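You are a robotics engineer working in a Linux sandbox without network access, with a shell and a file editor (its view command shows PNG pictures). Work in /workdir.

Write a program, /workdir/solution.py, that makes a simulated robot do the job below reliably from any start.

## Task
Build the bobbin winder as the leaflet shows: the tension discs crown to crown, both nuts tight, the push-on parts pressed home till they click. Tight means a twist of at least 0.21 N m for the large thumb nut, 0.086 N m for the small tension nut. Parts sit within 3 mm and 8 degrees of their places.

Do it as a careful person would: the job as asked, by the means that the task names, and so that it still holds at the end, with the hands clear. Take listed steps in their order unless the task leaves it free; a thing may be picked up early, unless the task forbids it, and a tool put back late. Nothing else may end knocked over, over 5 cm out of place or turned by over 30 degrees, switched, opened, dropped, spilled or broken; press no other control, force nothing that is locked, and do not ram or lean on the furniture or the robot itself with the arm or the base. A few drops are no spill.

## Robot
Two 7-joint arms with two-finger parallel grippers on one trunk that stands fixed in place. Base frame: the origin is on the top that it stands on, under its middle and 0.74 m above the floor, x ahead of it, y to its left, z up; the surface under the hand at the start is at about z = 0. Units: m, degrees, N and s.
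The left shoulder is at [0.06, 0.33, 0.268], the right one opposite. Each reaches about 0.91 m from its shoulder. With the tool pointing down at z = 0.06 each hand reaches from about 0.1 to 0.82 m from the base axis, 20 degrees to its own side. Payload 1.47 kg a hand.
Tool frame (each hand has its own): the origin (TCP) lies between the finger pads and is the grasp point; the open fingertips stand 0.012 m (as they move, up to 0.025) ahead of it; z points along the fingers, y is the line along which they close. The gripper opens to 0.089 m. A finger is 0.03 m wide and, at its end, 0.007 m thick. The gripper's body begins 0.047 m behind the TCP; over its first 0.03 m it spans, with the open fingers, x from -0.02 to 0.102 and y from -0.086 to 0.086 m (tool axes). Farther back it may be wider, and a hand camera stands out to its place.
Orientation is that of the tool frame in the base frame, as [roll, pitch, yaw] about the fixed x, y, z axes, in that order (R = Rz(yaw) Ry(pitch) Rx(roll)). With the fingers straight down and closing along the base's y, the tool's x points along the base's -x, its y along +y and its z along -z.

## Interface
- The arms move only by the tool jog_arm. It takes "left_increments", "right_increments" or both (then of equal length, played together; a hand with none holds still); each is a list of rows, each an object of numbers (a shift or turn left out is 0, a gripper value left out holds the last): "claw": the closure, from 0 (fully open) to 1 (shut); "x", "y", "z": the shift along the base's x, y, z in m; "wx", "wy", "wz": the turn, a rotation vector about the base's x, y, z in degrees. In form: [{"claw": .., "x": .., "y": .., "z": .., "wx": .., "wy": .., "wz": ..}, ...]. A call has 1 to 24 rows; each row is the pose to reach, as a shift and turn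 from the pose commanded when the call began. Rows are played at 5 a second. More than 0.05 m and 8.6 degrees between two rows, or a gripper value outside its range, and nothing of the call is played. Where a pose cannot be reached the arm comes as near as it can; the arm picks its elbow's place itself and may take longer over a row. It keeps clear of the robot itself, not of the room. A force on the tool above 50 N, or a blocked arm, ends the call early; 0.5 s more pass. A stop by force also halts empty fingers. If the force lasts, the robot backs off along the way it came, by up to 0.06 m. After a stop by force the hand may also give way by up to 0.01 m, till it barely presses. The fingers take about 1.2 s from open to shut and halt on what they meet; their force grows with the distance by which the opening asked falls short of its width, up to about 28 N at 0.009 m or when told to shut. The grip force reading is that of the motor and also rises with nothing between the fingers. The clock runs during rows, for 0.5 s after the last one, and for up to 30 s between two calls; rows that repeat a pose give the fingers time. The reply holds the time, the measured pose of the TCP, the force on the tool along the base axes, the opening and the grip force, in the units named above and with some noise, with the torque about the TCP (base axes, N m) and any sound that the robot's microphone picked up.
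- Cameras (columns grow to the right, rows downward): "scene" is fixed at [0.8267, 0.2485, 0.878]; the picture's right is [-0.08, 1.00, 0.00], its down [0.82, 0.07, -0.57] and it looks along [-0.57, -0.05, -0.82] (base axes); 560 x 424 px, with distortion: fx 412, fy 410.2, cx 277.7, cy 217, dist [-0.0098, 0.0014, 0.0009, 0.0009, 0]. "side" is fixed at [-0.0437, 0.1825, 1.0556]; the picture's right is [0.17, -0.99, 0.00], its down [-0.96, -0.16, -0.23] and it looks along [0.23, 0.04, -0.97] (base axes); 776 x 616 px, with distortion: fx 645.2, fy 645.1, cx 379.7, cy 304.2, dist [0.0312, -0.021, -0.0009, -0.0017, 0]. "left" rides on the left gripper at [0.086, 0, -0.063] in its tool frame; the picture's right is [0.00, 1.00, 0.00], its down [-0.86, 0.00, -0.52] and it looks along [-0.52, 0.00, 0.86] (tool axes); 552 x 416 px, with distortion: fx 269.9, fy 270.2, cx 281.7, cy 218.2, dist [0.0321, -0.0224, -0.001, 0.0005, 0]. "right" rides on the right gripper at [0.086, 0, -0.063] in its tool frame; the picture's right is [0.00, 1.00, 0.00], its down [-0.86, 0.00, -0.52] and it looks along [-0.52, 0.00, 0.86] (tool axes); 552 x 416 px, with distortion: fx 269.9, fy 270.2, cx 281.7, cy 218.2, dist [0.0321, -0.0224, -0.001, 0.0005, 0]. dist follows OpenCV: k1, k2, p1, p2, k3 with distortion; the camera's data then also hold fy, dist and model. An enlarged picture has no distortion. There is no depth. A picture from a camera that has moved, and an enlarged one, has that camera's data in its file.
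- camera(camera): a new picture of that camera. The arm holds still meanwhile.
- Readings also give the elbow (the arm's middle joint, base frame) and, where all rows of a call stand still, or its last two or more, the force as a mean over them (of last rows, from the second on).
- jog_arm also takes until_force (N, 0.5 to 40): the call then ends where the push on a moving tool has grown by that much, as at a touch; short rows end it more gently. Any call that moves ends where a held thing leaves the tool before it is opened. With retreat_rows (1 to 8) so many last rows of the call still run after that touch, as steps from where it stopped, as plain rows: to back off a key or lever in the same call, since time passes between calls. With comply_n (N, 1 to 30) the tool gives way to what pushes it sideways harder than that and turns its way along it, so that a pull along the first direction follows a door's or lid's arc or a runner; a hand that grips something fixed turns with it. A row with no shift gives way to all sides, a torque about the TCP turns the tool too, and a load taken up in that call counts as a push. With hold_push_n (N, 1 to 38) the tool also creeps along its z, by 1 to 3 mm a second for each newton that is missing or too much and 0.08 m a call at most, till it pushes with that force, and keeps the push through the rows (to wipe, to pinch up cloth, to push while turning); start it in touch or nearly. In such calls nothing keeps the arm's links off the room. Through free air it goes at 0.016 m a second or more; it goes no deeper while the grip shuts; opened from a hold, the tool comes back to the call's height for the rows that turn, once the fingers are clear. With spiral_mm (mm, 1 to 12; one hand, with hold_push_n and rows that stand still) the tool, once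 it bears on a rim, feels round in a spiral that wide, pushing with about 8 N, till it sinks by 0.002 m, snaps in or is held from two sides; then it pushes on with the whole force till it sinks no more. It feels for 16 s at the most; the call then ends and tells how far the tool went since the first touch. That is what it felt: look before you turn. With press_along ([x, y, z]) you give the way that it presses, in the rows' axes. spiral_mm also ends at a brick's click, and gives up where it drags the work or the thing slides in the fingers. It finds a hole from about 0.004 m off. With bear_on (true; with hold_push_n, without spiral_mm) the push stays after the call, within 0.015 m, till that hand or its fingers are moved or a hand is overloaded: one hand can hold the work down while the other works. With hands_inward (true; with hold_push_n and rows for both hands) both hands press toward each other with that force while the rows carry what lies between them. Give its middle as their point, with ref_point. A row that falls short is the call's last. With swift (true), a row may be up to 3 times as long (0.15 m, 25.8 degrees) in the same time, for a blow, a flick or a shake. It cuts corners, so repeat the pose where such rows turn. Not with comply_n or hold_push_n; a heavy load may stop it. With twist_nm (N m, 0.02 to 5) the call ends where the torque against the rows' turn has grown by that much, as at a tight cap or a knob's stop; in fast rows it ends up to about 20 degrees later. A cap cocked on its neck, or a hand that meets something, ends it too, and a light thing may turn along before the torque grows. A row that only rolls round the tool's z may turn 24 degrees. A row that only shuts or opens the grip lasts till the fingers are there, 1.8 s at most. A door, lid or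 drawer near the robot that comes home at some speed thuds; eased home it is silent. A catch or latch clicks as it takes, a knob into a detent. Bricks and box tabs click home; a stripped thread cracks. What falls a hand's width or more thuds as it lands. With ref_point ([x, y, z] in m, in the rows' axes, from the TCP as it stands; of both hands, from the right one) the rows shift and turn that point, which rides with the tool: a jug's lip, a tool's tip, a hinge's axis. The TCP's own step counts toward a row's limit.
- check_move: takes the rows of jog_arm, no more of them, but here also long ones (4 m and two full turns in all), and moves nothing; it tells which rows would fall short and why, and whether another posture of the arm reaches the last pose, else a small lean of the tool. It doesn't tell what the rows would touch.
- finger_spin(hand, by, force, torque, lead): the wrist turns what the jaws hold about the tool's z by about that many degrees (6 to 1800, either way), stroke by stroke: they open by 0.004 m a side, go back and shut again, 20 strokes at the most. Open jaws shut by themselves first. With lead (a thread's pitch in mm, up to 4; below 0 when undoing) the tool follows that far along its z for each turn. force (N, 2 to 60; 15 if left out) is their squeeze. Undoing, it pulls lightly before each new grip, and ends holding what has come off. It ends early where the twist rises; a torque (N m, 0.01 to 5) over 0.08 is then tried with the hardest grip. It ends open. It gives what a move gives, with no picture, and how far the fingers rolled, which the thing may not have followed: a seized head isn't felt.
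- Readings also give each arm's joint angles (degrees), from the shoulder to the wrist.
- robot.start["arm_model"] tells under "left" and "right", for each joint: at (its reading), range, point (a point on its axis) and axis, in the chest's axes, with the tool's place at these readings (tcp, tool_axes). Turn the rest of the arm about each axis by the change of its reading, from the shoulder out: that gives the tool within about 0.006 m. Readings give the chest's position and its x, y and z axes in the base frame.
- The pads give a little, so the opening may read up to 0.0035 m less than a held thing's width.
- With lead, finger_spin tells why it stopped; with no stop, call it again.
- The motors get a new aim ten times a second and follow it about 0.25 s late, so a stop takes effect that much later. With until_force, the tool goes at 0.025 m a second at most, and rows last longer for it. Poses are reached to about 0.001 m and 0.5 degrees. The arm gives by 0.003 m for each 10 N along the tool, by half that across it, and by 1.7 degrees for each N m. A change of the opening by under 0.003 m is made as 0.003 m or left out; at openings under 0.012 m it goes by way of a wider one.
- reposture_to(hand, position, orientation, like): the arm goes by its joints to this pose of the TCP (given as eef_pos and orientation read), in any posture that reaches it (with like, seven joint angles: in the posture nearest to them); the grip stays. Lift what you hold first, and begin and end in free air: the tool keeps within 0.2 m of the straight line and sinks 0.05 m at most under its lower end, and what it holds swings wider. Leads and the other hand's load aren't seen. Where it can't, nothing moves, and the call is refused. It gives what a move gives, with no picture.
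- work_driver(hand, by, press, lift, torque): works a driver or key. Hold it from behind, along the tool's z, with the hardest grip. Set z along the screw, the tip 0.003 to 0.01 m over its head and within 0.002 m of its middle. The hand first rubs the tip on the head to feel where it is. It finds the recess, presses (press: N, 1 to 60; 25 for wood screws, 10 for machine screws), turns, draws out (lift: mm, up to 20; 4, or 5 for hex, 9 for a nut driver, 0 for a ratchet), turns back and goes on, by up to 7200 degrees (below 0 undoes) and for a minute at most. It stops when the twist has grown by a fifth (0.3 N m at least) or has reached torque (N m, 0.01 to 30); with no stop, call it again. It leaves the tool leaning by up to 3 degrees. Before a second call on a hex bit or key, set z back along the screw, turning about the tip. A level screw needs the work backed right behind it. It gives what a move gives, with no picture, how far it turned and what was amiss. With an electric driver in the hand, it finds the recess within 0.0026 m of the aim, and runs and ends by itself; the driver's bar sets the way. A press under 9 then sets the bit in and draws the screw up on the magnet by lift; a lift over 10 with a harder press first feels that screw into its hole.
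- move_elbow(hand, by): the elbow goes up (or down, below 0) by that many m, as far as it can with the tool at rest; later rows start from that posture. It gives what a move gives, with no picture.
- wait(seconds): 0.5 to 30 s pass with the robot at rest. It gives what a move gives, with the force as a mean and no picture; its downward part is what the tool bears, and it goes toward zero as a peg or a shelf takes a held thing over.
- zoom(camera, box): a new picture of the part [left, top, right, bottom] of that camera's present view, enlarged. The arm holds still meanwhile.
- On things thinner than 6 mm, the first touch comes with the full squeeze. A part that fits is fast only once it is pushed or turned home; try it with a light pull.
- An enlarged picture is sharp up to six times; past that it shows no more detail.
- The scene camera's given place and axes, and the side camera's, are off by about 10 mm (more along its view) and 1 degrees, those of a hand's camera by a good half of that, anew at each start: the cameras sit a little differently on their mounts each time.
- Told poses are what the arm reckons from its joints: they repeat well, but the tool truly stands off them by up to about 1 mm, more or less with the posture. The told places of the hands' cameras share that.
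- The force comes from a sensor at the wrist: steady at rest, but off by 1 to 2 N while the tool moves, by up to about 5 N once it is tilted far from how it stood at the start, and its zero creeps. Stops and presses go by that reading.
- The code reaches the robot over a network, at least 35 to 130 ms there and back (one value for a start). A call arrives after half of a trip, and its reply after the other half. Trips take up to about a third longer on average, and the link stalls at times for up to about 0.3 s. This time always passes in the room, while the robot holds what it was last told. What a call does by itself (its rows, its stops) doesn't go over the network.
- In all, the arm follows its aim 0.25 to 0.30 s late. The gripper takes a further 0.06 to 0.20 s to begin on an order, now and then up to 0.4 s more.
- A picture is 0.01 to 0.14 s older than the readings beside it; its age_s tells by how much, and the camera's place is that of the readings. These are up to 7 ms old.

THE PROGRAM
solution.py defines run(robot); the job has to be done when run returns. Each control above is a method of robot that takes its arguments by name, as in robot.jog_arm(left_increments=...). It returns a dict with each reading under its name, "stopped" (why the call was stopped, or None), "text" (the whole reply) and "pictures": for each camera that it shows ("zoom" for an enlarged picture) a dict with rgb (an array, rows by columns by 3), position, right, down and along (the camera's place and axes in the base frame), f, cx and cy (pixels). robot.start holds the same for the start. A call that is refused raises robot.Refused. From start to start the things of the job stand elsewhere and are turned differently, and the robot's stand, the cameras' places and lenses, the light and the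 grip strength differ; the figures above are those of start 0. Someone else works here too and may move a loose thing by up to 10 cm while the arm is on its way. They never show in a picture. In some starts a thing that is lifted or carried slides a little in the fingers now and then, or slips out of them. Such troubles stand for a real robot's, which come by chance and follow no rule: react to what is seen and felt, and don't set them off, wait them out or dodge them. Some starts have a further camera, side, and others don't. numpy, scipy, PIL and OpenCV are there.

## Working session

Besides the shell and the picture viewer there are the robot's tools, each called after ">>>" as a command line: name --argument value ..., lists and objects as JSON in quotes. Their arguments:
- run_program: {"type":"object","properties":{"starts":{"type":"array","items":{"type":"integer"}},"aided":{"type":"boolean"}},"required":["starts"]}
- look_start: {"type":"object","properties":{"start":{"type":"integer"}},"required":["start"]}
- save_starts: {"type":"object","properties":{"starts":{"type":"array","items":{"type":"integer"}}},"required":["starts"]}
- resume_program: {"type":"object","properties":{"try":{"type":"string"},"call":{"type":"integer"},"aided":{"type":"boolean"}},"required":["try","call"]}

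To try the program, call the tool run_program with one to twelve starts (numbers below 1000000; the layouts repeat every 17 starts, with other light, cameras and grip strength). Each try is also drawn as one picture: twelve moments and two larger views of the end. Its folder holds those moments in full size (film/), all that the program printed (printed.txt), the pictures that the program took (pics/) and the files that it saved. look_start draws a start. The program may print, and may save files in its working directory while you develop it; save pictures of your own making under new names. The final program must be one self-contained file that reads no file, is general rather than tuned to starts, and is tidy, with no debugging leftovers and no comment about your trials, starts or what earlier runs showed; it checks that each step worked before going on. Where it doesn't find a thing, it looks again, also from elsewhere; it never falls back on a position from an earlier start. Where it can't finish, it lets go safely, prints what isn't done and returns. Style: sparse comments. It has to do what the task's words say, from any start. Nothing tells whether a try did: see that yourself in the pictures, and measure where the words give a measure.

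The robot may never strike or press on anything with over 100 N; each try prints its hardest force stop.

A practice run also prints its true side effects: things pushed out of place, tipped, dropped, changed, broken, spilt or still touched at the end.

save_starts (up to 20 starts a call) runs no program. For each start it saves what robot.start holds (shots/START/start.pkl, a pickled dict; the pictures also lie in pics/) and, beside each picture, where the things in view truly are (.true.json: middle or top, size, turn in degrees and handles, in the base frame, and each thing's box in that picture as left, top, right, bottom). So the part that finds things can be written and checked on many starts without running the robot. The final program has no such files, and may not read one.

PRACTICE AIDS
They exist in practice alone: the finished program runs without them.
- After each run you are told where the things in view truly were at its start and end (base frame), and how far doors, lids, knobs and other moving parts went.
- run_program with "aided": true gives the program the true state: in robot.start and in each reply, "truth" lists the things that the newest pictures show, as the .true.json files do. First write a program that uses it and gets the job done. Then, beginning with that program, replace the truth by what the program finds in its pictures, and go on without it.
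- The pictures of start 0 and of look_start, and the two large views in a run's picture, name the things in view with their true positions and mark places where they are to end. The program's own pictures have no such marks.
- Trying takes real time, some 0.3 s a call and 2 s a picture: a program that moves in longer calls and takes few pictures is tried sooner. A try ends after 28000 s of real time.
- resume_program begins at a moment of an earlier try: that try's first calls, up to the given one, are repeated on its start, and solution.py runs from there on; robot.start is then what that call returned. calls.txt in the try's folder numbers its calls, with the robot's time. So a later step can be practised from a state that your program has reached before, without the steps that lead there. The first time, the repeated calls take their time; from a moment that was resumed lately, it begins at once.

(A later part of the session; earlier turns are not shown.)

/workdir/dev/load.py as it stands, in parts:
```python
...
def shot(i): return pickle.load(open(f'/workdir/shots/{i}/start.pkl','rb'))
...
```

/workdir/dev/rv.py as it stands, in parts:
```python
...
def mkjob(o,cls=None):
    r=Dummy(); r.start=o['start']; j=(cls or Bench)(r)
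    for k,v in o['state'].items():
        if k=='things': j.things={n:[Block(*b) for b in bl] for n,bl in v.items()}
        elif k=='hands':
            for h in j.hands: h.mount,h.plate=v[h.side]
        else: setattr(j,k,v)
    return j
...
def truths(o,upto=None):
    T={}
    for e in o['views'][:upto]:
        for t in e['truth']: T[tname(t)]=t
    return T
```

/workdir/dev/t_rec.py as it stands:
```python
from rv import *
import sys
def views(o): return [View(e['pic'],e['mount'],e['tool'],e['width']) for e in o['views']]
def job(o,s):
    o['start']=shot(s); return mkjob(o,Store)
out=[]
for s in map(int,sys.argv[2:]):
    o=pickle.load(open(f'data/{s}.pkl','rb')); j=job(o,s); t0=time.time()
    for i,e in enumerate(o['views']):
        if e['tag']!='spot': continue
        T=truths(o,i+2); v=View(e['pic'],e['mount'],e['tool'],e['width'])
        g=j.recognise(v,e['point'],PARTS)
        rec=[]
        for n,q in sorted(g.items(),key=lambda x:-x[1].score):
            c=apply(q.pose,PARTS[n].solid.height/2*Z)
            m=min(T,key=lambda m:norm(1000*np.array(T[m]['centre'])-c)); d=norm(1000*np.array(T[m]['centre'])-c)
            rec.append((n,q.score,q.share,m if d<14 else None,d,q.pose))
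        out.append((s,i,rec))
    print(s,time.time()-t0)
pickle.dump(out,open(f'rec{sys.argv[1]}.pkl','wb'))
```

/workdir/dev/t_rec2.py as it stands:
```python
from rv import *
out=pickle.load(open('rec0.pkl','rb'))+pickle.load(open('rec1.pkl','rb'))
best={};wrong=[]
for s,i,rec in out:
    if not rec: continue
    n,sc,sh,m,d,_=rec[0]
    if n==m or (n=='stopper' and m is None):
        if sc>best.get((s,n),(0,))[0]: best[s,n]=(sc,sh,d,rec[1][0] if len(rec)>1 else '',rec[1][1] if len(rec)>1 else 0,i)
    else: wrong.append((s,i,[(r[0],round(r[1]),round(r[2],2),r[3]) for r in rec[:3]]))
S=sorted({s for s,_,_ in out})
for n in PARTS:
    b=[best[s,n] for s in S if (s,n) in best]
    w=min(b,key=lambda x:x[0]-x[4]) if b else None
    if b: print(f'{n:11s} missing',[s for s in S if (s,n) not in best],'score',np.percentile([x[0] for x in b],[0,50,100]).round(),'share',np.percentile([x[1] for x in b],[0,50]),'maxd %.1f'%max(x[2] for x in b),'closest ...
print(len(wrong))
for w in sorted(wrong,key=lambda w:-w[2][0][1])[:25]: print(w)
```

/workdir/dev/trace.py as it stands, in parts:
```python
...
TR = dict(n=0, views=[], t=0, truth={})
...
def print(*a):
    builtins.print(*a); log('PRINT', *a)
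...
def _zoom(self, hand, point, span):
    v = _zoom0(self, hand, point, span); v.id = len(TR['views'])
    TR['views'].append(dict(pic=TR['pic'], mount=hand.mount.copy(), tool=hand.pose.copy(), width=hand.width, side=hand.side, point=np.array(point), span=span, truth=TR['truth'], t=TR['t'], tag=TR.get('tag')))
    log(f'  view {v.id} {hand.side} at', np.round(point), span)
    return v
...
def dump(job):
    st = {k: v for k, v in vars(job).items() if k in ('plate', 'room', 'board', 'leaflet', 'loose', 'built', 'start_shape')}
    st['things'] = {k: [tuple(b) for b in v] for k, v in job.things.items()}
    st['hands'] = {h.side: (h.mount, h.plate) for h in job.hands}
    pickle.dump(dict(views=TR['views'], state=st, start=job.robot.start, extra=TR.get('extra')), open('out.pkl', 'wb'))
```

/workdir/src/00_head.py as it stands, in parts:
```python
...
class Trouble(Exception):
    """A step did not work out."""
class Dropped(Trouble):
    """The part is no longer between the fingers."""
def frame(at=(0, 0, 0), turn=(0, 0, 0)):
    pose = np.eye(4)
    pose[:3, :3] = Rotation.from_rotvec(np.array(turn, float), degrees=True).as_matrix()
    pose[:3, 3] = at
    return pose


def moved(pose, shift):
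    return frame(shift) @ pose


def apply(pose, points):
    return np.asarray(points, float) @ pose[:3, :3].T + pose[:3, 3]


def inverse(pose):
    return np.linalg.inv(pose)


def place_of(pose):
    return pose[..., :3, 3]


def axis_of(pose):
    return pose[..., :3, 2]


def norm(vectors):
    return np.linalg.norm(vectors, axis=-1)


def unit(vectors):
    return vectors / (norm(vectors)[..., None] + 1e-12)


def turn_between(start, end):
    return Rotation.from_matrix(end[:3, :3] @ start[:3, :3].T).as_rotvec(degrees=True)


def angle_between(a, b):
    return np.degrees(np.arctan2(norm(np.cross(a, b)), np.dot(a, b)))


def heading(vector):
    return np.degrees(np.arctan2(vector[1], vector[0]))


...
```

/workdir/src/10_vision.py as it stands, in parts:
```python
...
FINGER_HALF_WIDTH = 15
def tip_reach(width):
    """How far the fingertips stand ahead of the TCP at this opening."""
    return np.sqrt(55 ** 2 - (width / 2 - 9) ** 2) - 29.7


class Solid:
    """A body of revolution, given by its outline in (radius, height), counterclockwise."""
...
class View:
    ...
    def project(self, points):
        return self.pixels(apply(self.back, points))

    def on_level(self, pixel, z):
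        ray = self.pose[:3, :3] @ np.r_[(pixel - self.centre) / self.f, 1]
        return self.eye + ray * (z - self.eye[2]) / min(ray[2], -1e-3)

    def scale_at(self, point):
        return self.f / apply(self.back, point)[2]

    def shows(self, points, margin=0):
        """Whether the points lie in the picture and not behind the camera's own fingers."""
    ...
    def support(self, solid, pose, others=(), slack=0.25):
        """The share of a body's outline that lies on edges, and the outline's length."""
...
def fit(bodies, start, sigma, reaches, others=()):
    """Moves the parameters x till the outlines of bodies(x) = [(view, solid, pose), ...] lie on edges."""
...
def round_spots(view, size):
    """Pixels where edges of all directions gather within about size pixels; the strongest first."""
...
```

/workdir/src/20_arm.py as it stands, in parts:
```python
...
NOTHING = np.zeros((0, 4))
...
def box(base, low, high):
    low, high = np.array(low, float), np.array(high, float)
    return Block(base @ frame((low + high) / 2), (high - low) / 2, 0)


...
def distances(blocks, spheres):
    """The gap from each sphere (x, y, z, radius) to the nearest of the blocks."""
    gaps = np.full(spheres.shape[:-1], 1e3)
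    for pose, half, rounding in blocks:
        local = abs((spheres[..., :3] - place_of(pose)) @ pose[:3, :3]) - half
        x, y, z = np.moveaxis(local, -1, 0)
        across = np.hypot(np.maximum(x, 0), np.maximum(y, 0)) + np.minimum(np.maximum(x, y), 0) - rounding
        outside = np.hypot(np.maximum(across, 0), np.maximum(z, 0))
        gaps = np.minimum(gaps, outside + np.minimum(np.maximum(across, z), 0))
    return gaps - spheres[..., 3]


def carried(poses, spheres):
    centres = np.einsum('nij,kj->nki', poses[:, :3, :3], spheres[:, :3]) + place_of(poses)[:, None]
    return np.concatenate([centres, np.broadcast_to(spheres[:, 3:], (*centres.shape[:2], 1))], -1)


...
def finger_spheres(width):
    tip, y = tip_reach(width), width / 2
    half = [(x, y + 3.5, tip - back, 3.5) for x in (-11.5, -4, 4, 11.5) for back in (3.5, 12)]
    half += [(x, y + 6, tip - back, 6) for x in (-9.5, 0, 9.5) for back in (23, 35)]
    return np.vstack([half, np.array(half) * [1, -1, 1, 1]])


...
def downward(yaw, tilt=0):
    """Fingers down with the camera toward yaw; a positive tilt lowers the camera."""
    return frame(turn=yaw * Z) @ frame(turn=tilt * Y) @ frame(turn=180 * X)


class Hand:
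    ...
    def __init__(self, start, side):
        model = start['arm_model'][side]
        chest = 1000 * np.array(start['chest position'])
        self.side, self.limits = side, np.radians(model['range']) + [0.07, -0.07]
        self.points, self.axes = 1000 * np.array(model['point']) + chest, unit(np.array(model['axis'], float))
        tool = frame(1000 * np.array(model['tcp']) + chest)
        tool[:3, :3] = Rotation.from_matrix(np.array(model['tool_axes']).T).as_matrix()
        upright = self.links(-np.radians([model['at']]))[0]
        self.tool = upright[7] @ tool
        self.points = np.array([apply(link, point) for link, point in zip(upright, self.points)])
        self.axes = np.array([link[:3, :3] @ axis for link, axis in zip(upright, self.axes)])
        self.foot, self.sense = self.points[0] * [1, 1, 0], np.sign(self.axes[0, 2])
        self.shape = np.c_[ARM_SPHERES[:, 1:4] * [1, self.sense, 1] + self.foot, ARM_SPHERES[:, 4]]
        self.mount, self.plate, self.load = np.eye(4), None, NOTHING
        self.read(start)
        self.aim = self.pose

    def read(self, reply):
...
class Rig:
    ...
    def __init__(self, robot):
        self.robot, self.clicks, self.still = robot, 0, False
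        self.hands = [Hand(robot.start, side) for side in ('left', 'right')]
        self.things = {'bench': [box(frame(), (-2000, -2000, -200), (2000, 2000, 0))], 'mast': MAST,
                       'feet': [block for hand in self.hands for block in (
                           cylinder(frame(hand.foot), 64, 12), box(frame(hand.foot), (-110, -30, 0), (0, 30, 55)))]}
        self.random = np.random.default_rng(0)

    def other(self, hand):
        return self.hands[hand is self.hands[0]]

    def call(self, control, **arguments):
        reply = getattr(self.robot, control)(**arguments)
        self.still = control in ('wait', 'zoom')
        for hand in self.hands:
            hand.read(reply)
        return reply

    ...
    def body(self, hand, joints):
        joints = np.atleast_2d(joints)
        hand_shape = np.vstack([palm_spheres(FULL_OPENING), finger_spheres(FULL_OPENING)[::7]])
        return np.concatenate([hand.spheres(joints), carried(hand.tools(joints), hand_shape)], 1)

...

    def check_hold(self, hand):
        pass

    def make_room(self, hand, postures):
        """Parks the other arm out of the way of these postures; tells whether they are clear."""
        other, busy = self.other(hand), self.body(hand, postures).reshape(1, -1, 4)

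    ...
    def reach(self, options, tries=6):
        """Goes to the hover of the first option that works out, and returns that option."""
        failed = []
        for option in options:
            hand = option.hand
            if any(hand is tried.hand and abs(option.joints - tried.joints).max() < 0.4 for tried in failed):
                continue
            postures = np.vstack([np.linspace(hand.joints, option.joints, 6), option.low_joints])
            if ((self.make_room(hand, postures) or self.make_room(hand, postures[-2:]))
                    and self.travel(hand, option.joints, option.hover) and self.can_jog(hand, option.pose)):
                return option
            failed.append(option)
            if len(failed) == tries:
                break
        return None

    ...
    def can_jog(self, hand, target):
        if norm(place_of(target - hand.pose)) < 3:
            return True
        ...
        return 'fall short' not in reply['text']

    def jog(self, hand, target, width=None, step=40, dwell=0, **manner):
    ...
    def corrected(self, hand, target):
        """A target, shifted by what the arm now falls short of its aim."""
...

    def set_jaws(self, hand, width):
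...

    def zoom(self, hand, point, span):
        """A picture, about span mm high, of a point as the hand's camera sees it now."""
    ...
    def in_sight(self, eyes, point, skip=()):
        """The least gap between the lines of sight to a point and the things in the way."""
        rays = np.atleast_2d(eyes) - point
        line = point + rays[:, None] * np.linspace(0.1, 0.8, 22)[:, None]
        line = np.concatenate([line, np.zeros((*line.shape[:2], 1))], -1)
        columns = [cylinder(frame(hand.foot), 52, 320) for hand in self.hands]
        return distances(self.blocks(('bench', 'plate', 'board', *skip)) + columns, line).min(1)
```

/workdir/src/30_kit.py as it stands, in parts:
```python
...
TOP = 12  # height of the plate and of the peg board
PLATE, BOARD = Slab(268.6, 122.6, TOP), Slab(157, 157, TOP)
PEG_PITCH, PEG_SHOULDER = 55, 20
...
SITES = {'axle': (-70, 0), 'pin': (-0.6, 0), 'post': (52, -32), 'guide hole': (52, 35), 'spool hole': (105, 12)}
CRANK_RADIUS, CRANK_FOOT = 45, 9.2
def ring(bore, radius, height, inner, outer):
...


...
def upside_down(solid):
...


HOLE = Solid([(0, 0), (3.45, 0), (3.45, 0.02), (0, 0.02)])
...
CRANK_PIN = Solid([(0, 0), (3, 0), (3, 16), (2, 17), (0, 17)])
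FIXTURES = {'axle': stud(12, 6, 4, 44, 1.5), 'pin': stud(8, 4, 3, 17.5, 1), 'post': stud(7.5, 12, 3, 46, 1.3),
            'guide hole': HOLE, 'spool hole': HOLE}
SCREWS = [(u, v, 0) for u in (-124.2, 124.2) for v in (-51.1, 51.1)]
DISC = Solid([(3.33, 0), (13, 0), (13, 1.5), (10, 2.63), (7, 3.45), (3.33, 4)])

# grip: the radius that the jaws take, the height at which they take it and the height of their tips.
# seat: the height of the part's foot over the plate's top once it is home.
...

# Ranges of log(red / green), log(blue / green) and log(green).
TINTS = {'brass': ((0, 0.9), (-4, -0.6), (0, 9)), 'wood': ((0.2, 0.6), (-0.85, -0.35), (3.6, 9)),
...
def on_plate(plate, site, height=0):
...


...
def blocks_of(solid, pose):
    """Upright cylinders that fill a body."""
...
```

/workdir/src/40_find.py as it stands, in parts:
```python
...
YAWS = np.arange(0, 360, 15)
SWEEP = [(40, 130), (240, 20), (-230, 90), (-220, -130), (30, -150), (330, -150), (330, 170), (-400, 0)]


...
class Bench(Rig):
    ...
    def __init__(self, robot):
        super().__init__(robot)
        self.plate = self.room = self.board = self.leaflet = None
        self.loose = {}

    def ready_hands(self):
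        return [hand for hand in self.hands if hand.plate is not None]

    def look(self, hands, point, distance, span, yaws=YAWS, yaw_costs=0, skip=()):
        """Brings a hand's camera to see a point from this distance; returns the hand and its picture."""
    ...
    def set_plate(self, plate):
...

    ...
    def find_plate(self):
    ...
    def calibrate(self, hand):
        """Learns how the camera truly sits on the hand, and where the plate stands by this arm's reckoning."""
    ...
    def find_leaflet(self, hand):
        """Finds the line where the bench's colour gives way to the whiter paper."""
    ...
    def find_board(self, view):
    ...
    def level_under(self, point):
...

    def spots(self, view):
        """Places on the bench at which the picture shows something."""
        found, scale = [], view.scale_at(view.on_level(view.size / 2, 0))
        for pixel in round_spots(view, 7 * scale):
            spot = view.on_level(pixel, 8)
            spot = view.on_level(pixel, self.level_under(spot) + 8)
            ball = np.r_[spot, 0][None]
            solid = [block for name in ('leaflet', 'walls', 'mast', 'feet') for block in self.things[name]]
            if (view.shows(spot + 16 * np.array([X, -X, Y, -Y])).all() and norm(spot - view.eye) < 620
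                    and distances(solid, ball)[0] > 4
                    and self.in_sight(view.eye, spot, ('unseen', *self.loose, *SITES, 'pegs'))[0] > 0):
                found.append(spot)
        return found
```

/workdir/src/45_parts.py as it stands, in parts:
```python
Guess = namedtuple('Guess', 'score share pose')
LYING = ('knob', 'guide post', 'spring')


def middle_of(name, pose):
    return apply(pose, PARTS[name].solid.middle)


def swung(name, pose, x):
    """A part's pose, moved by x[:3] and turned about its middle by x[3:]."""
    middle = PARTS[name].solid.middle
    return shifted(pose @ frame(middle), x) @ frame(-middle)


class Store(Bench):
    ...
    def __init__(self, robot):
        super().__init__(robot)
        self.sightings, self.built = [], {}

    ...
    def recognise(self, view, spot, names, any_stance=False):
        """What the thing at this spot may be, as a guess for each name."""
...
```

```bash
cd /workdir
python3 - <<'E'
def sub(f,a,b):
    s=open(f).read(); assert s.count(a)==1,(f,a,s.count(a)); open(f,'w').write(s.replace(a,b))
f='src/30_kit.py'
s=open(f).read()
a=s.index("# grip: the radius"); b=s.index("# Ranges of log")
s=s[:a]+'''BUSH = ring(4.25, 8, 24.3, 1, 1)
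SPINDLE = Solid([(0, 0), (12.1, 0), (12.5, 0.4), (12.5, 1.4), (12, 1.9), (9, 1.9), (9, 20.9), (8, 21.9), (2.9, 21.9),
                 (2.9, 34.9), (1.9, 35.9), (0, 35.9)])
BOBBIN = Solid([(3.1, 0), (10.2, 0), (10.2, 1.2), (4.8, 1.2), (4.8, 10.3), (10.2, 10.3), (10.2, 11.5), (3.5, 11.5),
                (3.1, 11.1)])
WHEEL = Solid([(8.26, 1), (9.26, 0), (53.5, 0), (55, 1.5), (55, 7.7), (53.5, 9.2), (16, 9.2), (16, 21.6), (15.4, 22.2),
               (8.76, 22.2), (8.26, 21.7)])
THUMB_NUT = Solid([(4.3, 0), (9, 0), (9, 3), (14, 3), (14, 14.5), (13.5, 15), (4.9, 15), (4.3, 14.4)])
KNOB = Solid([(0, 0), (8.2, 0), (9, 0.8), (9, 17.5), (10.5, 23), (10.5, 30), (9.7, 32.4), (7.5, 34), (0, 34)])
GUIDE_POST = Solid([(0, 0), (2, 0), (3, 1), (3, 8), (7, 8), (7, 24), (4.2, 27), (4.2, 29), (7, 32), (7, 39.5),
                    (6.2, 41), (4.5, 42), (0, 42)])
SPOOL_PIN = Solid([(0, 0), (2, 0), (3, 1), (3, 8), (9, 8), (9, 15.2), (8.2, 16), (3.25, 16), (3.25, 85), (2.25, 86),
                   (0, 86)])
SPOOL = Solid([(3.7, 0), (13.5, 0), (13.5, 4.1), (10.5, 4.1), (12.5, 8), (12.5, 47.5), (10.5, 51.4), (13.5, 51.4),
               (13.5, 55.5), (3.7, 55.5)])
STOPPER = Solid([(3.2, 0), (14, 0), (14, 2.3), (13.5, 2.8), (8, 2.8), (8, 12.3), (7.3, 13), (4, 13), (3.2, 12.2)])

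# The parts in the leaflet's order. The jaws take a part by this width at this height, their tips that much deeper.
# It goes onto its host; over the plate's top, its foot meets the host at entry and is home at seat.
Part = namedtuple('Part', 'solid tint width height depth host entry seat')
PARTS = {
    'bush': Part(BUSH, 'brass', 16, 17, 8, 'axle', 44, 6),
    'spindle': Part(SPINDLE, 'steel', 18, 14, 7, 'pin', 17.5, 4),
    'tyre': Part(ring(9.17, 14, 8, 1, 1.6), 'black', 28, 4, 3, 'spindle', 25.9, 6),
    'bobbin': Part(BOBBIN, 'steel', 20.4, 6, 6, 'spindle', 39.9, 26),
    'wheel': Part(WHEEL, 'red', 32, 17, 5.5, 'bush', 30.3, 6),
    'washer': Part(ring(4.34, 12.5, 2.4, 0.6, 0.5), 'steel', 25, 1.2, 4, 'axle', 44, 30.3),
    'large nut': Part(THUMB_NUT, 'brass', 28, 9, 5, 'axle', 44, 32.7),
    'knob': Part(KNOB, 'wood', 21, 26, 8, 'crank pin', 32.2, 15.2),
    'lower disc': Part(DISC, 'steel', 26, 0.8, 4, 'post', 46, 12),
    'upper disc': Part(upside_down(DISC), 'steel', 26, 3.2, 4, 'post', 46, 16),
    'spring': Part(ring(4.8, 6.3, 14.2, 0.5, 0.5), 'black', 12.6, 9, 6, 'post', 46, 20),
    'small nut': Part(ring(3.3, 10.4, 12, 0.6, 0.5), 'black', 20.8, 7, 4.5, 'post', 46, 34),
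    'guide post': Part(GUIDE_POST, 'white', 14, 35, 16, 'guide hole', 0, -8),
    'spool pin': Part(SPOOL_PIN, 'steel', 6.5, 48, 12, 'spool hole', 0, -8),
    'felt': Part(ring(3.9, 16, 4, 0.7, 0.5), 'red', 32, 2, 4, 'spool pin', 78, 8),
    'spool': Part(SPOOL, 'green', 27, 52, 12, 'spool pin', 78, 12),
    'stopper': Part(STOPPER, 'blue', 16, 9, 4.5, 'spool pin', 78, 67.5)}
REVERSIBLE = ('bush', 'tyre', 'bobbin', 'washer', 'spring', 'small nut', 'felt', 'spool')
PUSH_ON = {'tyre': 20.5, 'bobbin': 8.5, 'knob': 0, 'guide post': 0, 'spool pin': 0, 'stopper': 0}  # opening to press
NUTS = {'large nut': (1.25, 0.21), 'small nut': (1.0, 0.086)}  # pitch and least twist in N m

'''+s[b:]
s+='''

def bodies_of(name, pose):
    pin = [(CRANK_PIN, pose @ frame((CRANK_RADIUS, 0, CRANK_FOOT)))] if name == 'wheel' else []
    return [(PARTS[name].solid, pose), *pin]


def skin_of(solid):
    """Small spheres over the outside of a body."""
    return np.array([(r * np.cos(angle), r * np.sin(angle), z, 1) for r, z in solid.outline
                     for angle in np.linspace(0, 2 * np.pi, int(np.clip(r / 2, 6, 24)), False)])
'''
open(f,'w').write(s)

f='src/40_find.py'
s=open(f).read()
s=s.replace("SWEEP = [(40, 130), (240, 20), (-230, 90), (-220, -130), (30, -150), (330, -150), (330, 170), (-400, 0)]\n","")
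s=s.replace("""        self.loose = {}

    def ready_hands(self):
        return [hand for hand in self.hands if hand.plate is not None]
""","""
    def ready_hands(self):
        return sorted((hand for hand in self.hands if hand.plate is not None), key=lambda hand: hand is not self.busy)
""")
a=s.index("    def spots(self")
s=s[:a]+'''    def in_view(self, view, points):
        """Whether the picture shows these places on the bench, and some room round them."""
        framed = view.shows(points[:, None] + 16 * np.array([X, -X, Y, -Y])).all(1) & (norm(points - view.eye) < 560)
        return framed & (self.in_sight(view.eye, points, ('unseen', 'pegs', *PARTS, *SITES)) > 2)

    def on_bench(self, points):
        solid = [block for name in ('leaflet', 'walls', 'mast', 'feet') for block in self.things[name]]
        return distances(solid, np.c_[points, np.full(len(points), 4)]) > 0

    def spots(self, view):
        """Places on the bench at which the picture shows something."""
        pixels = round_spots(view, 7 * view.scale_at(view.on_level(view.size / 2, 0)))
        spots = np.reshape([view.on_level(pixel, self.level_under(view.on_level(pixel, 8)) + 8) for pixel in pixels], (-1, 3))
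        return spots[self.in_view(view, spots) & self.on_bench(spots)]
'''
open(f,'w').write(s)

f='src/20_arm.py'
sub(f,"""        rays = np.atleast_2d(eyes) - point
        line = point + rays[:, None] * np.linspace(0.1, 0.8, 22)[:, None]
""","""        rays = np.atleast_2d(np.array(eyes) - point)
        line = np.atleast_2d(point)[:, None] + rays[:, None] * np.linspace(0.1, 0.8, 22)[:, None]
""")
sub(f,"self.robot, self.clicks, self.still = robot, 0, False","self.robot, self.busy, self.clicks, self.still = robot, None, 0, False")
sub(f,"""and self.can_jog(hand, option.pose)):
                return option
""","""and self.can_jog(hand, option.pose)):
                self.busy = hand
                return option
""")
sub(f,"""        self.still = control in ('wait', 'zoom')
""","""        self.still = control in ('wait', 'zoom')
        self.clicks += 'click' in reply['text']
""")
sub(f,"""    def check_hold(self, hand):
        pass
""","""    def check_hold(self, hand):
        if hand.held and hand.width < 0.6 * hand.held_width:
            name = hand.held
            hand.empty()
            raise Dropped(f'the {name} slipped out of the fingers')
""")
sub(f,"""        self.mount, self.plate, self.load = np.eye(4), None, NOTHING
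        self.read(start)
        self.aim = self.pose
""","""        self.mount, self.plate = np.eye(4), None
        self.empty()
        self.read(start)
        self.aim = self.pose

    def empty(self):
        self.held, self.held_width, self.grip, self.load = None, 0, None, NOTHING
""")
sub(f,"""    half += [(x, y + 6, tip - back, 6) for x in (-9.5, 0, 9.5) for back in (23, 35)]
""","""    half += [(x, y + 6, tip - back, 6) for x in (-9.5, 0, 9.5) for back in (23, 35)]
    half += [(x, y + out, tip - 0.5, 0.5) for x in (-14.5, 14.5) for out in (0.5, 6.5)]
""")
sub(f,"""    for pose, half, rounding in blocks:
""","""    for pose, half, rounding in blocks if gaps.size else ():
""")

f='src/45_parts.py'
sub(f,"self.sightings, self.built = [], {}","self.sightings, self.loose, self.built = [], {}, {}")
s=open(f).read()
s+='''
    def unbuilt(self):
        return [name for name in PARTS if name not in self.built and all(hand.held != name for hand in self.hands)]

    def forget(self, point, radius):
        self.sightings = [guesses for guesses in self.sightings if norm(where(guesses) - point) > radius]

    def note(self, guesses):
        """Adds a sighting, unless a better one of the same thing is at hand."""
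        if guesses and all(best(old).score < best(guesses).score for old in self.sightings
                           if norm(where(old) - where(guesses)) < 14):
            self.forget(where(guesses), 14)
            self.sightings.append(guesses)
        self.sort_out()

    def sort_out(self):
        """Gives each name to one of the things seen, so that the scores add up to the most."""
        names = self.unbuilt()
        scores = np.array([[guesses.get(name, (0,))[0] for name in names] for guesses in self.sightings])
        scores = scores.reshape(len(self.sightings), len(names))
        self.loose = {names[k]: self.sightings[i][names[k]] for i, k in zip(*linear_sum_assignment(scores, True))
                      if scores[i, k] > 0}
        for name in PARTS:
            pose = self.plate @ self.built[name] if name in self.built else self.loose.get(name, (None,))[-1]
            self.things[name] = [] if pose is None else [block for body in bodies_of(name, pose) for block in blocks_of(*body)]

    def sure_of(self, name):
        return name in self.loose and self.loose[name].score > SURE

    def explained(self, view, spot):
        """Whether a spot lies on something that is known."""
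        ray = np.c_[np.linspace(view.on_level(view.project(spot), 0), view.on_level(view.project(spot), 90), 40), np.zeros(40)]
        known = [name for name in PARTS if name in self.built or self.sure_of(name)] + ['axle', 'pin', 'post']
        marks = np.vstack([apply(self.plate, [*SCREWS, (*SITES['guide hole'], 0), (*SITES['spool hole'], 0)]),
                           apply(self.plate, PLATE.half * [[1, 1, 0], [1, -1, 0], [-1, 1, 0], [-1, -1, 0]])])
        return (distances([block for name in known for block in self.things[name]], ray).min() < 3
                or norm(marks[:, None] - ray[:, :3]).min() < 7)

    def scan(self, point, any_stance):
        """Looks at the bench round a point and closer at all that is new there; returns the picture."""
        hand, view = self.look(self.ready_hands(), point, 340, 300)
        if view is None:
            return None
        if self.board is None:
            self.find_board(view)
        spots, closer = self.spots(view), None
        for guesses in list(self.sightings):
            seen = where(guesses)
            name = max(guesses, key=lambda name: guesses[name].score)
            if self.in_view(view, seen[None])[0] and view.support(PARTS[name].solid, guesses[name].pose, slack=2)[0] < 0.3:
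                self.forget(seen, 1)
        self.sort_out()
        for spot in spots:
            if not self.explained(view, spot):
                if closer is None or norm(closer.project(spot) - closer.size / 2) > 60:
                    closer = self.zoom(hand, spot, 80)
                self.note(self.recognise(closer, spot, self.unbuilt(), any_stance))
        return view

    def search(self, names, around, any_stance=False):
        """Looks over the bench, outward from a point, till these parts are found."""
        grid = np.mgrid[-480:481:20, -340:301:20, 8:9].reshape(3, -1).T
        unseen = apply(self.room, grid)
        unseen = unseen[self.on_bench(unseen)]
        for _ in range(16):
            if all(self.sure_of(name) for name in names) or not len(unseen):
                break
            worth = np.exp(-(norm(unseen - around) / 150) ** 1.5)
            apart = norm(unseen[:, None] - unseen)
            point = unseen[(np.exp(-(apart / 120) ** 2) @ worth).argmax()]
            view = self.scan(point, any_stance)
            seen = norm(unseen - point) < (70 if view is None else 30)
            unseen = unseen[~(seen if view is None else seen | self.in_view(view, unseen))]

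    def survey(self):
        hand = self.find_plate()
        self.find_leaflet(hand)
        for each in (hand, self.other(hand)):
            self.calibrate(each)
        if not self.ready_hands():
            raise Trouble('neither hand camera could be lined up with the base plate')
        self.set_plate(self.ready_hands()[0].plate)
        self.scan(apply(self.plate, (PLATE.half[0] + 100, 0, 0)), False)
        self.search(PARTS, place_of(self.plate))
        self.things['unseen'] = [box(frame(), (-900, -900, 0), (900, 900, 56))]

    def inspect(self, hand, name):
        """Measures a loose part from close by; tells whether it is still taken for that part."""
        solid, spot = PARTS[name].solid, middle_of(name, self.loose[name].pose)
        view = self.zoom(hand, spot, 22 + 2.2 * max(solid.radius, solid.height / 2))
        usual = self.loose[name].pose[2, 2] > 0.85 or name in LYING
        guesses = self.recognise(view, spot, self.unbuilt(), not usual)
        self.forget(spot, 14)
        self.note(guesses)
        if not (self.sure_of(name) and self.loose[name] is guesses.get(name)):
            return False
        guesses[name] = guesses[name]._replace(pose=self.settled(view, name, guesses[name].pose))
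        self.sort_out()
        return True

    def settled(self, view, name, pose):
        """The pose of a part, put down on its support if the picture agrees with that."""
        solid, middle = PARTS[name].solid, middle_of(name, pose)
        stance = min(solid.stances, key=lambda stance: abs(angle_between(axis_of(stance), Z) - angle_between(axis_of(pose), Z)))
        stance = frame(turn=heading(axis_of(pose)) * Z) @ (np.eye(4) if pose[2, 2] > 0.9 else stance)
        level, rest = self.level_under(middle), middle_of(name, stance)
        levels = (level, PEG_SHOULDER, TOP - 8) if level else (0,)
        z = rest[2] + min(levels, key=lambda level: abs(level + rest[2] - middle[2]))
        if angle_between(axis_of(stance), axis_of(pose)) < 7 and abs(z - middle[2]) < 3:
            rough = moved(stance, view.on_level(view.project(middle), z) - rest)
            x = fit(lambda x: [(view, solid, swung(name, rough, x))], np.zeros(6), [1, 1, 0.02, 0.02, 0.02, 4], [0.7, 0.4, 0.3])
            pose = swung(name, rough, x)
        return self.turned_to_pin(view, pose) if name == 'wheel' else pose

    def turned_to_pin(self, view, pose):
        """The wheel's pose, turned about its axis to where the picture shows the crank pin."""
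        def pin(angle):
            return bodies_of('wheel', pose @ frame(turn=angle * Z))[1]

        wheel = [(WHEEL, pose)]
        angle = max(np.arange(0, 360, 1.5), key=lambda angle: np.prod(view.support(*pin(angle), wheel, 0.7)))
        angle = fit(lambda x: [(view, *pin(x[0]))], [angle], [2], [1.2, 0.7], wheel)[0]
        return pose @ frame(turn=angle * Z)
'''
s=s.replace('''LYING = ('knob', 'guide post', 'spring')
''','''LYING = ('knob', 'guide post', 'spring')
SURE = 30


def best(guesses):
    return max(guesses.values(), key=lambda guess: guess.score)


def where(guesses):
    name = max(guesses, key=lambda name: guesses[name].score)
    return middle_of(name, guesses[name].pose)
''')
open(f,'w').write(s)
E
cat > src/50_job.py <<'E'


# ---------------------------------------------------------------- building

CARRY_HEIGHT = 68
SUPPORTS = ('bench', 'board', 'plate')
Goal = namedtuple('Goal', 'pose rise lifts spins')


def squared(pose):
    """The same axis and foot, with x in the upright plane through the axis."""
    axis = axis_of(pose)
    return frame(place_of(pose), heading(axis) * Z) @ frame(turn=angle_between(axis, Z) * Y)


def reversed_pose(name, pose):
    return pose @ frame(PARTS[name].solid.height * Z, 180 * X)


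class Job(Store):
    """Puts the parts on, one after the other."""

    def host_of(self, name):
        """The body that a part goes onto, with its pose on the plate."""
        host = PARTS[name].host
        if host == 'crank pin':
            return bodies_of('wheel', self.built['wheel'])[1]
        return (FIXTURES[host], on_plate(np.eye(4), host)) if host in FIXTURES else (PARTS[host].solid, self.built[host])

    def home(self, hand, name):
        return hand.plate @ frame((*place_of(self.host_of(name)[1])[:2], PARTS[name].seat))

    def assembly(self, hand):
        fixtures = [(solid, on_plate(np.eye(4), site)) for site, solid in FIXTURES.items()]
        parts = [body for name, pose in self.built.items() for body in bodies_of(name, pose)]
        return [(solid, hand.plate @ pose) for solid, pose in fixtures + parts]

    def goal_of(self, hand, name):
        part = PARTS[name]
        rise = max(part.entry + 28, CARRY_HEIGHT - TOP) - part.seat
        lifts = [0] if name in NUTS else np.arange(0, min(part.entry - part.seat - 4, 24), 2)
        return Goal(self.home(hand, name), rise, lifts, [0] if name == 'wheel' else YAWS)

    def grasps(self, name, pose, tilts):
        """Tool poses that take a part across its axis with the fingertips clear of its support, and their costs."""
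        part, found = PARTS[name], []
        contact = apply(pose, part.height * Z)
        headroom = contact[2] - self.level_under(contact) - 0.8
        for yaw in YAWS:
            for tilt in tilts:
                tool = squared(pose) @ downward(yaw, tilt)
                lean, roll, down = -tool[2, :3]
                room = min(headroom - abs(roll) * (part.width / 2 + 7), part.depth + 12 * abs(lean))
                aside = np.clip(FINGER_HALF_WIDTH - room / (2 * abs(lean) + 1e-6), 0, 10)
                depth = min(part.depth, (room - (FINGER_HALF_WIDTH - aside) * abs(lean)) / max(down, 0.1))
                if down > 0.45 and abs(roll) < 0.4 and depth > min(2.5, headroom - 0.3):
                    at = contact - tool[:3, :3] @ (np.sign(lean) * aside, 0, tip_reach(part.width) - depth)
                    found.append((moved(tool, at - place_of(tool)), abs(tilt) / 25 + 2 * lean ** 2 + 12 * abs(roll) + 4 / depth))
        return found

    def place_options(self, hand, name, grip, goal):
        """Ways to bring a part, gripped like this, to a goal; it may be let go a little above it."""
        options = []
        for lift in goal.lifts:
            poses = [moved(goal.pose @ frame(turn=spin * Z) @ inverse(grip), lift * Z) for spin in goal.spins]
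            options += self.options(hand, poses, PARTS[name].width + 7, goal.rise - lift, 0.3 * lift, held=(name, 'unseen'))
            if options and min(option.cost for option in options) < 0.3 * lift + 2.5:
                break
        return sorted(options, key=lambda option: option.cost)

    def plan(self, name, pose, goal_for, hands=None):
        """Ways to pick a part from which it can be brought to its goal, the best first, and the part's pose for each."""
        part, plans, onward = PARTS[name], [], {}
        poses = [pose, reversed_pose(name, pose)] if name in REVERSIBLE else [pose]
        rise = max(CARRY_HEIGHT, part.solid.height * abs(pose[2, 2]) + 25 - part.height + part.depth)
        for tilts in ([0], [0, 15, -15, 30, -30, 45, -45, 55, -55, 63, -63, 70, -70]):
            if name in NUTS and len(tilts) > 1 and len(goal_for(self.hands[0]).lifts) == 1 < len(plans):
                break
            for hand, pose in ((hand, pose) for hand in hands or self.ready_hands() for pose in poses):
                grasps = self.grasps(name, pose, tilts)
                picks = self.options(hand, [tool for tool, _ in grasps], part.width + 11, rise, [cost for _, cost in grasps],
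                                     near=(name, *SUPPORTS), held=('unseen',)) if grasps else []
                for pick in picks[:60]:
                    grip = inverse(pick.pose) @ pose
                    key = (hand.side, *np.round(np.r_[place_of(grip), 20 * grip[:3, 0 if name == 'wheel' else 2]]))
                    if key not in onward:
                        onward[key] = self.place_options(hand, name, grip, goal_for(hand))[:1]
                    plans += [(pick._replace(cost=pick.cost + place.cost + 0.5 * (hand is not self.busy)), pose)
                              for place in onward[key]]
            if plans and min(pick.cost for pick, _ in plans) < 11:
                break
        return sorted(plans, key=lambda plan: plan[0].cost)

    def descend(self, hand, target, step, force, **manner):
        """Moves straight to a target unless something is touched on the way; tells whether it was."""
        return bool(self.jog(hand, target, step=step, until_force=force, **manner)['stopped'])

    def pick(self, name, goal_for):
        """Takes a loose part; returns the hand, or None if no grasp leads to the goal."""
        part = PARTS[name]
        for _ in range(4):
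            plans = self.plan(name, self.loose[name].pose, goal_for)
            option = self.reach([pick for pick, _ in plans])
            if option is None:
                return None
            hand, planned = option.hand, next(pose for pick, pose in plans if pick is option)
            self.set_jaws(hand, part.width + 11)
            if not self.inspect(hand, name):
                raise Trouble(f'the {name} is not where it was')
            pose = self.loose[name].pose
            pose = reversed_pose(name, pose) if name in REVERSIBLE and axis_of(pose) @ axis_of(planned) < 0 else pose
            before, after = (apply(each, part.height * Z) for each in (planned, pose))
            swing = frame(turn=np.degrees(np.cross(axis_of(planned), axis_of(pose))))
            twist = norm(turn_between(planned, pose)) if name == 'wheel' else angle_between(axis_of(planned), axis_of(pose))
            if norm(after - before) < 3 and abs(after - before)[2] < 1 and twist < 4:
                self.grasp(hand, name, pose, frame(after) @ swing @ frame(-before) @ option.pose, option.hover)
                return hand
        raise Trouble(f'the {name} could not be measured')

    def grasp(self, hand, name, pose, target, hover):
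        part = PARTS[name]
        top = max(apply(pose, skin_of(part.solid)[:, :3])[:, 2])
        clear = max(top + 5 - apply(target, finger_spheres(part.width)[:, :3])[:, 2].min(), 8)
        self.jog(hand, moved(target, clear * Z))
        touched = self.descend(hand, self.corrected(hand, moved(target, 3 * Z)), 4, 4)
        touched = touched or self.descend(hand, self.corrected(hand, target), 1, 3)
        if touched:
            self.jog(hand, moved(hand.aim, 0.5 * Z))
        if hand.pose[2, 3] < target[2, 3] + 2.5:
            self.jog(hand, hand.aim, 0, dwell=2)
        if not part.width - 4 < hand.width < part.width + 2:
            self.set_jaws(hand, part.width + 11)
            self.jog(hand, hover)
            raise Trouble(f'the fingers missed the {name}')
        grip = inverse(hand.pose) @ pose
        contact = apply(grip, part.height * Z)
        square = frame(turn=np.degrees(np.cross(axis_of(grip), unit(axis_of(grip) * [1, 0, 1]))))
        self.take(hand, name, frame(contact * [1, 0, 1]) @ square @ frame(-contact) @ grip)
        self.forget(middle_of(name, pose), 5)
        self.sort_out()
        self.jog(hand, moved(hand.aim, 6 * Z), step=3)
        self.jog(hand, moved(hand.aim, (hover[2, 3] - hand.aim[2, 3]) * Z))

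    def take(self, hand, name, grip):
        hand.held, hand.held_width, hand.grip = name, hand.width, grip
        hand.load = carried(grip[None], skin_of(PARTS[name].solid))[0]

    def let_go(self, hand, hover):
        width = hand.width
        hand.empty()
        self.set_jaws(hand, width + 9)
        self.jog(hand, moved(hand.aim, (hover[2, 3] - hand.aim[2, 3]) * Z))

    def measure_grip(self, hand):
        """Sees how the part sits between the fingers."""
        name, solid = hand.held, PARTS[hand.held].solid
        view = self.zoom(hand, middle_of(name, hand.pose @ hand.grip), 16 + 2 * max(solid.radius, solid.height / 2))

        def bodies(x):
            return [(view, *body) for body in bodies_of(name, view.tool @ swung(name, hand.grip, x))]

        x = fit(bodies, np.zeros(6), [1.5, 0.5, 0.15, 0.7, 3, 2], [2, 1.2, 0.7, 0.4, 0.3])
        free = fit(bodies, x, [1.5, 0.5, 3, 0.7, 3, 2], [0.7, 0.4, 0.3])
        log('GRIP', name, x, free, view.support(*bodies(x)[0][1:]), view.support(*bodies(free)[0][1:]))
        self.take(hand, name, swung(name, hand.grip, x))

    def measure_home(self, hand, name):
        """Sees where the part in the hand has to go."""
        home, (solid, on) = self.home(hand, name), self.host_of(name)
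        host = hand.plate @ on
        view = self.zoom(hand, apply(home, (PARTS[name].entry - PARTS[name].seat - 6 * (solid is not HOLE)) * Z), 34)
        others = [body for body in self.assembly(hand) if not np.allclose(body[1], host)]
        others += bodies_of(name, view.tool @ hand.grip)
        x = fit(lambda x: [(view, solid, moved(host, (*x, 0)))], [0, 0], [1.5, 1.5], [2, 1.2, 0.7, 0.4, 0.3], others)
        share, length = view.support(solid, moved(host, (*x, 0)), others)
        log('HOME', name, x, share, length)
        return moved(home, (*x, 0)) if share > 0.35 and length > 12 else home

    def foot_height(self, hand):
        return apply(inverse(hand.plate) @ hand.pose @ hand.grip, (0, 0, 0))[2]

    def tool_for(self, hand, pose):
        """The tool's pose that brings the held part to a pose with the least turn."""
        now = hand.aim @ hand.grip
        if hand.held != 'wheel':
            pose = frame(place_of(pose), np.degrees(np.cross(axis_of(now), axis_of(pose)))) @ moved(now, -place_of(now))
        return pose @ inverse(hand.grip)

    def thread_on(self, hand, name):
        """Brings the held part onto the tip of its host; returns the tool's pose with the part home."""
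        part = PARTS[name]
        self.measure_grip(hand)
        target = self.tool_for(hand, self.measure_home(hand, name))
        above = part.entry - part.seat
        self.jog(hand, moved(target, (above + 3) * Z), dwell=1)
        log('ERR', place_of(hand.pose - hand.aim))
        target = self.corrected(hand, target)
        self.descend(hand, moved(target, (above - 4) * Z), 1, 6)
        log('ENTRY', name, self.foot_height(hand) - part.entry, place_of(hand.pose - hand.aim))
        if self.foot_height(hand) > part.entry - 2.5 and name not in NUTS:
            self.jog(hand, hand.aim, dwell=2, hold_push_n=10, spiral_mm=3, press_along=[0, 0, -1])
            log('SPIRAL', name, self.foot_height(hand) - part.entry)
            if self.foot_height(hand) > part.entry - 2:
                raise Trouble(f'the {name} would not go on')
            target = moved(target, place_of(hand.pose - target) * [1, 1, 0])
        return target

    def put_on(self, hand, name):
        part = PARTS[name]
        option = self.reach(self.place_options(hand, name, hand.grip, self.goal_of(hand, name)))
        if option is None:
            raise Trouble(f'the {name} cannot be brought to its place')
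        lift = (option.pose @ hand.grip)[2, 3] - self.home(hand, name)[2, 3]
        target, clicks = self.thread_on(hand, name), self.clicks
        if name in NUTS:
            self.screw_down(hand, name)
        else:
            if self.foot_height(hand) > part.seat + lift + 5:
                self.descend(hand, moved(target, (lift + 3) * Z), 4, 8)
            self.descend(hand, moved(target, (lift - 1.5 * (lift < 1)) * Z), 1, 6)
            log('SEAT', name, lift, self.foot_height(hand) - part.seat)
            if lift < 1 and (name in PUSH_ON or self.foot_height(hand) > part.seat + 1) and self.clicks == clicks:
                self.descend(hand, moved(target, -14 * Z), 1, 38)
                log('PUSH', name, self.foot_height(hand) - part.seat, self.clicks - clicks)
        self.built[name] = inverse(hand.plate) @ self.home(hand, name)
        self.let_go(hand, option.hover)
        self.sort_out()
        if name in PUSH_ON and self.clicks == clicks:
            self.press(name)
        self.check_seat(self.busy, name)

    def screw_down(self, hand, name):
        pitch, twist = NUTS[name]
        held, grip = hand.held, hand.grip
        hand.held = None
        for _ in range(4):
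            reply = self.call('finger_spin', hand=hand.side, by=1800, force=15, torque=1.3 * twist, lead=pitch)
            hand.aim = hand.pose
            log('SPIN', self.foot_height(hand), reply['text'])
            if reply['stopped']:
                break

    def press(self, name):
        """Presses a part home from above with the fingertips."""
        part, width = PARTS[name], PUSH_ON.get(name, 0)
        options = []
        for hand in self.ready_hands():
            top = apply(self.home(hand, name), (part.solid.height + tip_reach(width)) * Z)
            options += self.options(hand, [moved(downward(yaw), top) for yaw in YAWS], width, 45, hand is not self.busy,
                                    near=(name, part.host), held=('unseen',))
        option = self.reach(sorted(options, key=lambda option: option.cost))
        if option is None:
            raise Trouble(f'the {name} cannot be pressed')
        hand, clicks = option.hand, self.clicks
        self.set_jaws(hand, width)
        self.jog(hand, moved(option.pose, (min(part.entry - part.seat, 18) + 2) * Z))
        self.descend(hand, self.corrected(hand, moved(option.pose, -2 * Z)), 2, 4)
        log('TOUCH', name, hand.pose[2, 3] - option.pose[2, 3])
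        self.descend(hand, moved(hand.aim, -(14 + hand.pose[2, 3] - option.pose[2, 3]) * Z), 1, 38)
        log('PRESS', name, hand.pose[2, 3] - option.pose[2, 3], self.clicks - clicks)
        self.jog(hand, option.hover, part.width + 11)

    def check_seat(self, hand, name):
        part, home = PARTS[name], self.home(hand, name)
        view = self.zoom(hand, middle_of(name, home), 22 + 2.2 * max(part.solid.radius, part.solid.height / 2))
        others = [(solid, pose) for solid, pose in self.assembly(hand) if solid is not part.solid]
        height = max(np.arange(-3, part.entry - part.seat + 2, 0.7),
                     key=lambda z: np.prod(view.support(part.solid, moved(home, z * Z), others, 0.6)))
        x = fit(lambda x: [(view, part.solid, swung(name, home, x))], [0, 0, height, 0, 0, 0], [0.3, 0.3, 1, 2, 2, 1], [1, 0.6, 0.4], others)
        log('CHECK', name, x, view.support(part.solid, swung(name, home, x), others))
        if name == 'wheel':
            self.built[name] = inverse(hand.plate) @ self.turned_to_pin(view, home)
            log('WHEEL', heading(self.built[name][:3, 0]))

    def build(self, name):
        if not self.sure_of(name):
            self.search([name], place_of(self.plate))
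        if name not in self.loose:
            raise Trouble(f'the {name} was not found')
        hand = self.pick(name, lambda hand: self.goal_of(hand, name))
        if hand is None:
            raise Trouble(f'the {name} is out of reach')
        self.put_on(hand, name)
E
cat > dev/x_job.py <<'E'


def run(robot):
    job = Job(robot)
    try:
        TR['tag'] = 'survey'
        job.survey()
        log('LOOSE', {n: round(g.score) for n, g in job.loose.items()})
        for name in PARTS:
            TR['tag'] = name; log('=====', name, time.process_time())
            try:
                job.build(name)
            except Trouble as e:
                print('TROUBLE', name, e)
                for h in job.hands:
                    if h.held: job.let_go(h, moved(h.aim, 60 * Z))
                if name in ('bush', 'spindle', 'wheel', 'spool pin'): break
    finally:
        dump(job)
E
sed -i "s/if k in ('plate', 'room', 'board', 'leaflet', 'loose', 'built', 'start_shape')}/if k in ('plate', 'room', 'board', 'leaflet', 'built', 'start_shape')}/" dev/trace.py
sed -i "s/tag=TR.get('tag')))/tag=TR.get('tag'), fn=__import__('sys')._getframe(1).f_code.co_name, grip=hand.grip, held=hand.held, built=dict(getattr(self, 'built', {})), loose={n: g.pose for n, g in getattr(self, 'loose', {}).items()}))/" dev/trace.py
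./build.sh dev/trace.py dev/x_job.py; cd dev; cat > t_plan.py <<'E'
from rv import *
import sys
def log(*a): print(*a)
import load; load.log=log
def truejob(s):
    o=pickle.load(open(f'/workdir/dev/data/{s}.pkl','rb')); o['start']=shot(s); o['state'].pop('loose',0); j=mkjob(o,Job)
    for h in j.hands:
        if h.plate is None: h.plate=j.plate
    for n,f,i,rec in []: pass
    for s2,i,rec in REC:
        if s2==s and rec: j.note({r[0]:Guess(r[1],r[2],r[5]) for r in rec})
    for n,t in truths(o).items():
        if n not in j.loose and t['tilt']==0: j.note({n:Guess(50,1,frame((*(1000*np.array(t['centre'][:2])),0)))})
    for g in j.sightings:
        for n in g:
            p=g[n].pose
            if p[2,2]>0.99:
                lv=min((0,4,12,20),key=lambda z:abs(z-p[2,3])); g[n]=g[n]._replace(pose=frame((*p[:2,3],lv)))
    j.sort_out()
    j.things['unseen'] = [box(frame(), (-900, -900, 0), (900, 900, 56))]
    return j
REC=pickle.load(open('/workdir/dev/rec0.pkl','rb'))+pickle.load(open('/workdir/dev/rec1.pkl','rb'))
if __name__=='__main__':
  for s in map(int,sys.argv[1:]):
    j=truejob(s); out=[]; t0=time.process_time()
    for n in PARTS:
        pl=j.plan(n,j.loose[n].pose,lambda h:j.goal_of(h,n))
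        if pl:
            p,pose=pl[0]; grip=inverse(p.pose)@pose; q=j.place_options(p.hand,n,grip,j.goal_of(p.hand,n))[0]; j.busy=p.hand
            lift=(q.pose@grip)[2,3]-j.home(p.hand,n)[2,3]; a,b=np.degrees(np.arcsin(-p.pose[2,0])),np.degrees(np.arcsin(-q.pose[2,0]))
            out.append(f'{n[:7]}:{p.hand.side[0]}{p.cost:.0f}'+(f'/t{a:.0f},{b:.0f}' if abs(a)+abs(b)>1 else '')+(f'/+{lift:.0f}' if lift>.5 else ''))
        else: out.append(f'{n[:7]}:NONE')
        j.forget(middle_of(n,j.loose[n].pose),5); j.built[n]=inverse(j.plate)@j.home(j.hands[0],n); j.sort_out()
    print(s,' '.join(out),round(time.process_time()-t0),flush=True)
E
export OMP_NUM_THREADS=1; (python3 t_plan.py 0 3 4 & python3 t_plan.py 5 7 13; wait)
```

```text
1638 solution.py
5 bush:l2 spindle:l2 tyre:l5/t23,-0 bobbin:l2 wheel:l3 washer:l7/t15,15/+4 large n:r3 knob:l8/t32,-55 lower d:l6/t15,15 upper d:r5 spring:l6/+2 small n:l3 guide p:l11/t35,-55 spool p:l3 felt:l8/+16 spool:l2 stopper:l4 27
0 bush:l3 spindle:l2 tyre:l4 bobbin:l2 wheel:l2 washer:l13 large n:r6 knob:l10/t-32,55/+8 lower d:r3 upper d:l5/t15,15 spring:l13/t-39,45/+8 small n:l3 guide p:NONE spool p:l3 felt:l9/+16 spool:l2 stopper:l4 28
3 bush:l3 spindle:l2 tyre:l4 bobbin:l4 wheel:l2 washer:l13 large n:l3 knob:l8/t32,-55 lower d:l3 upper d:l4 spring:l5/+2 small n:l3 guide p:NONE spool p:l3 felt:l8/+16 spool:l1 stopper:l4 16
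7 bush:l2 spindle:l2 tyre:l3 bobbin:r5 wheel:l3 washer:NONE large n:r3 knob:l7/t31,-55 lower d:l6/t15,15 upper d:l6 spring:l6/+2 small n:r4 guide p:r7/t-45,45 spool p:l3 felt:l9/+16 spool:l1 stopper:l4 17
4 bush:l7/t30,30 spindle:r4 tyre:r5/t-15,-15 bobbin:l6/t30,30 wheel:r4 washer:NONE large n:r9 knob:l9/t-41,45 lower d:r4 upper d:l7/t-24,0 spring:r6 small n:r4 guide p:NONE spool p:r3 felt:r8/+14 spool:r1 stopper:l5 48
13 bush:r4 spindle:r3 tyre:r4 bobbin:NONE wheel:l5/t-15,-15 washer:r14/+2 large n:r3 knob:l9/t31,-55 lower d:r3 upper d:r4 spring:r5/+2 small n:r3 guide p:NONE spool p:r3 felt:r8/+16 spool:r1 stopper:r3 49
```

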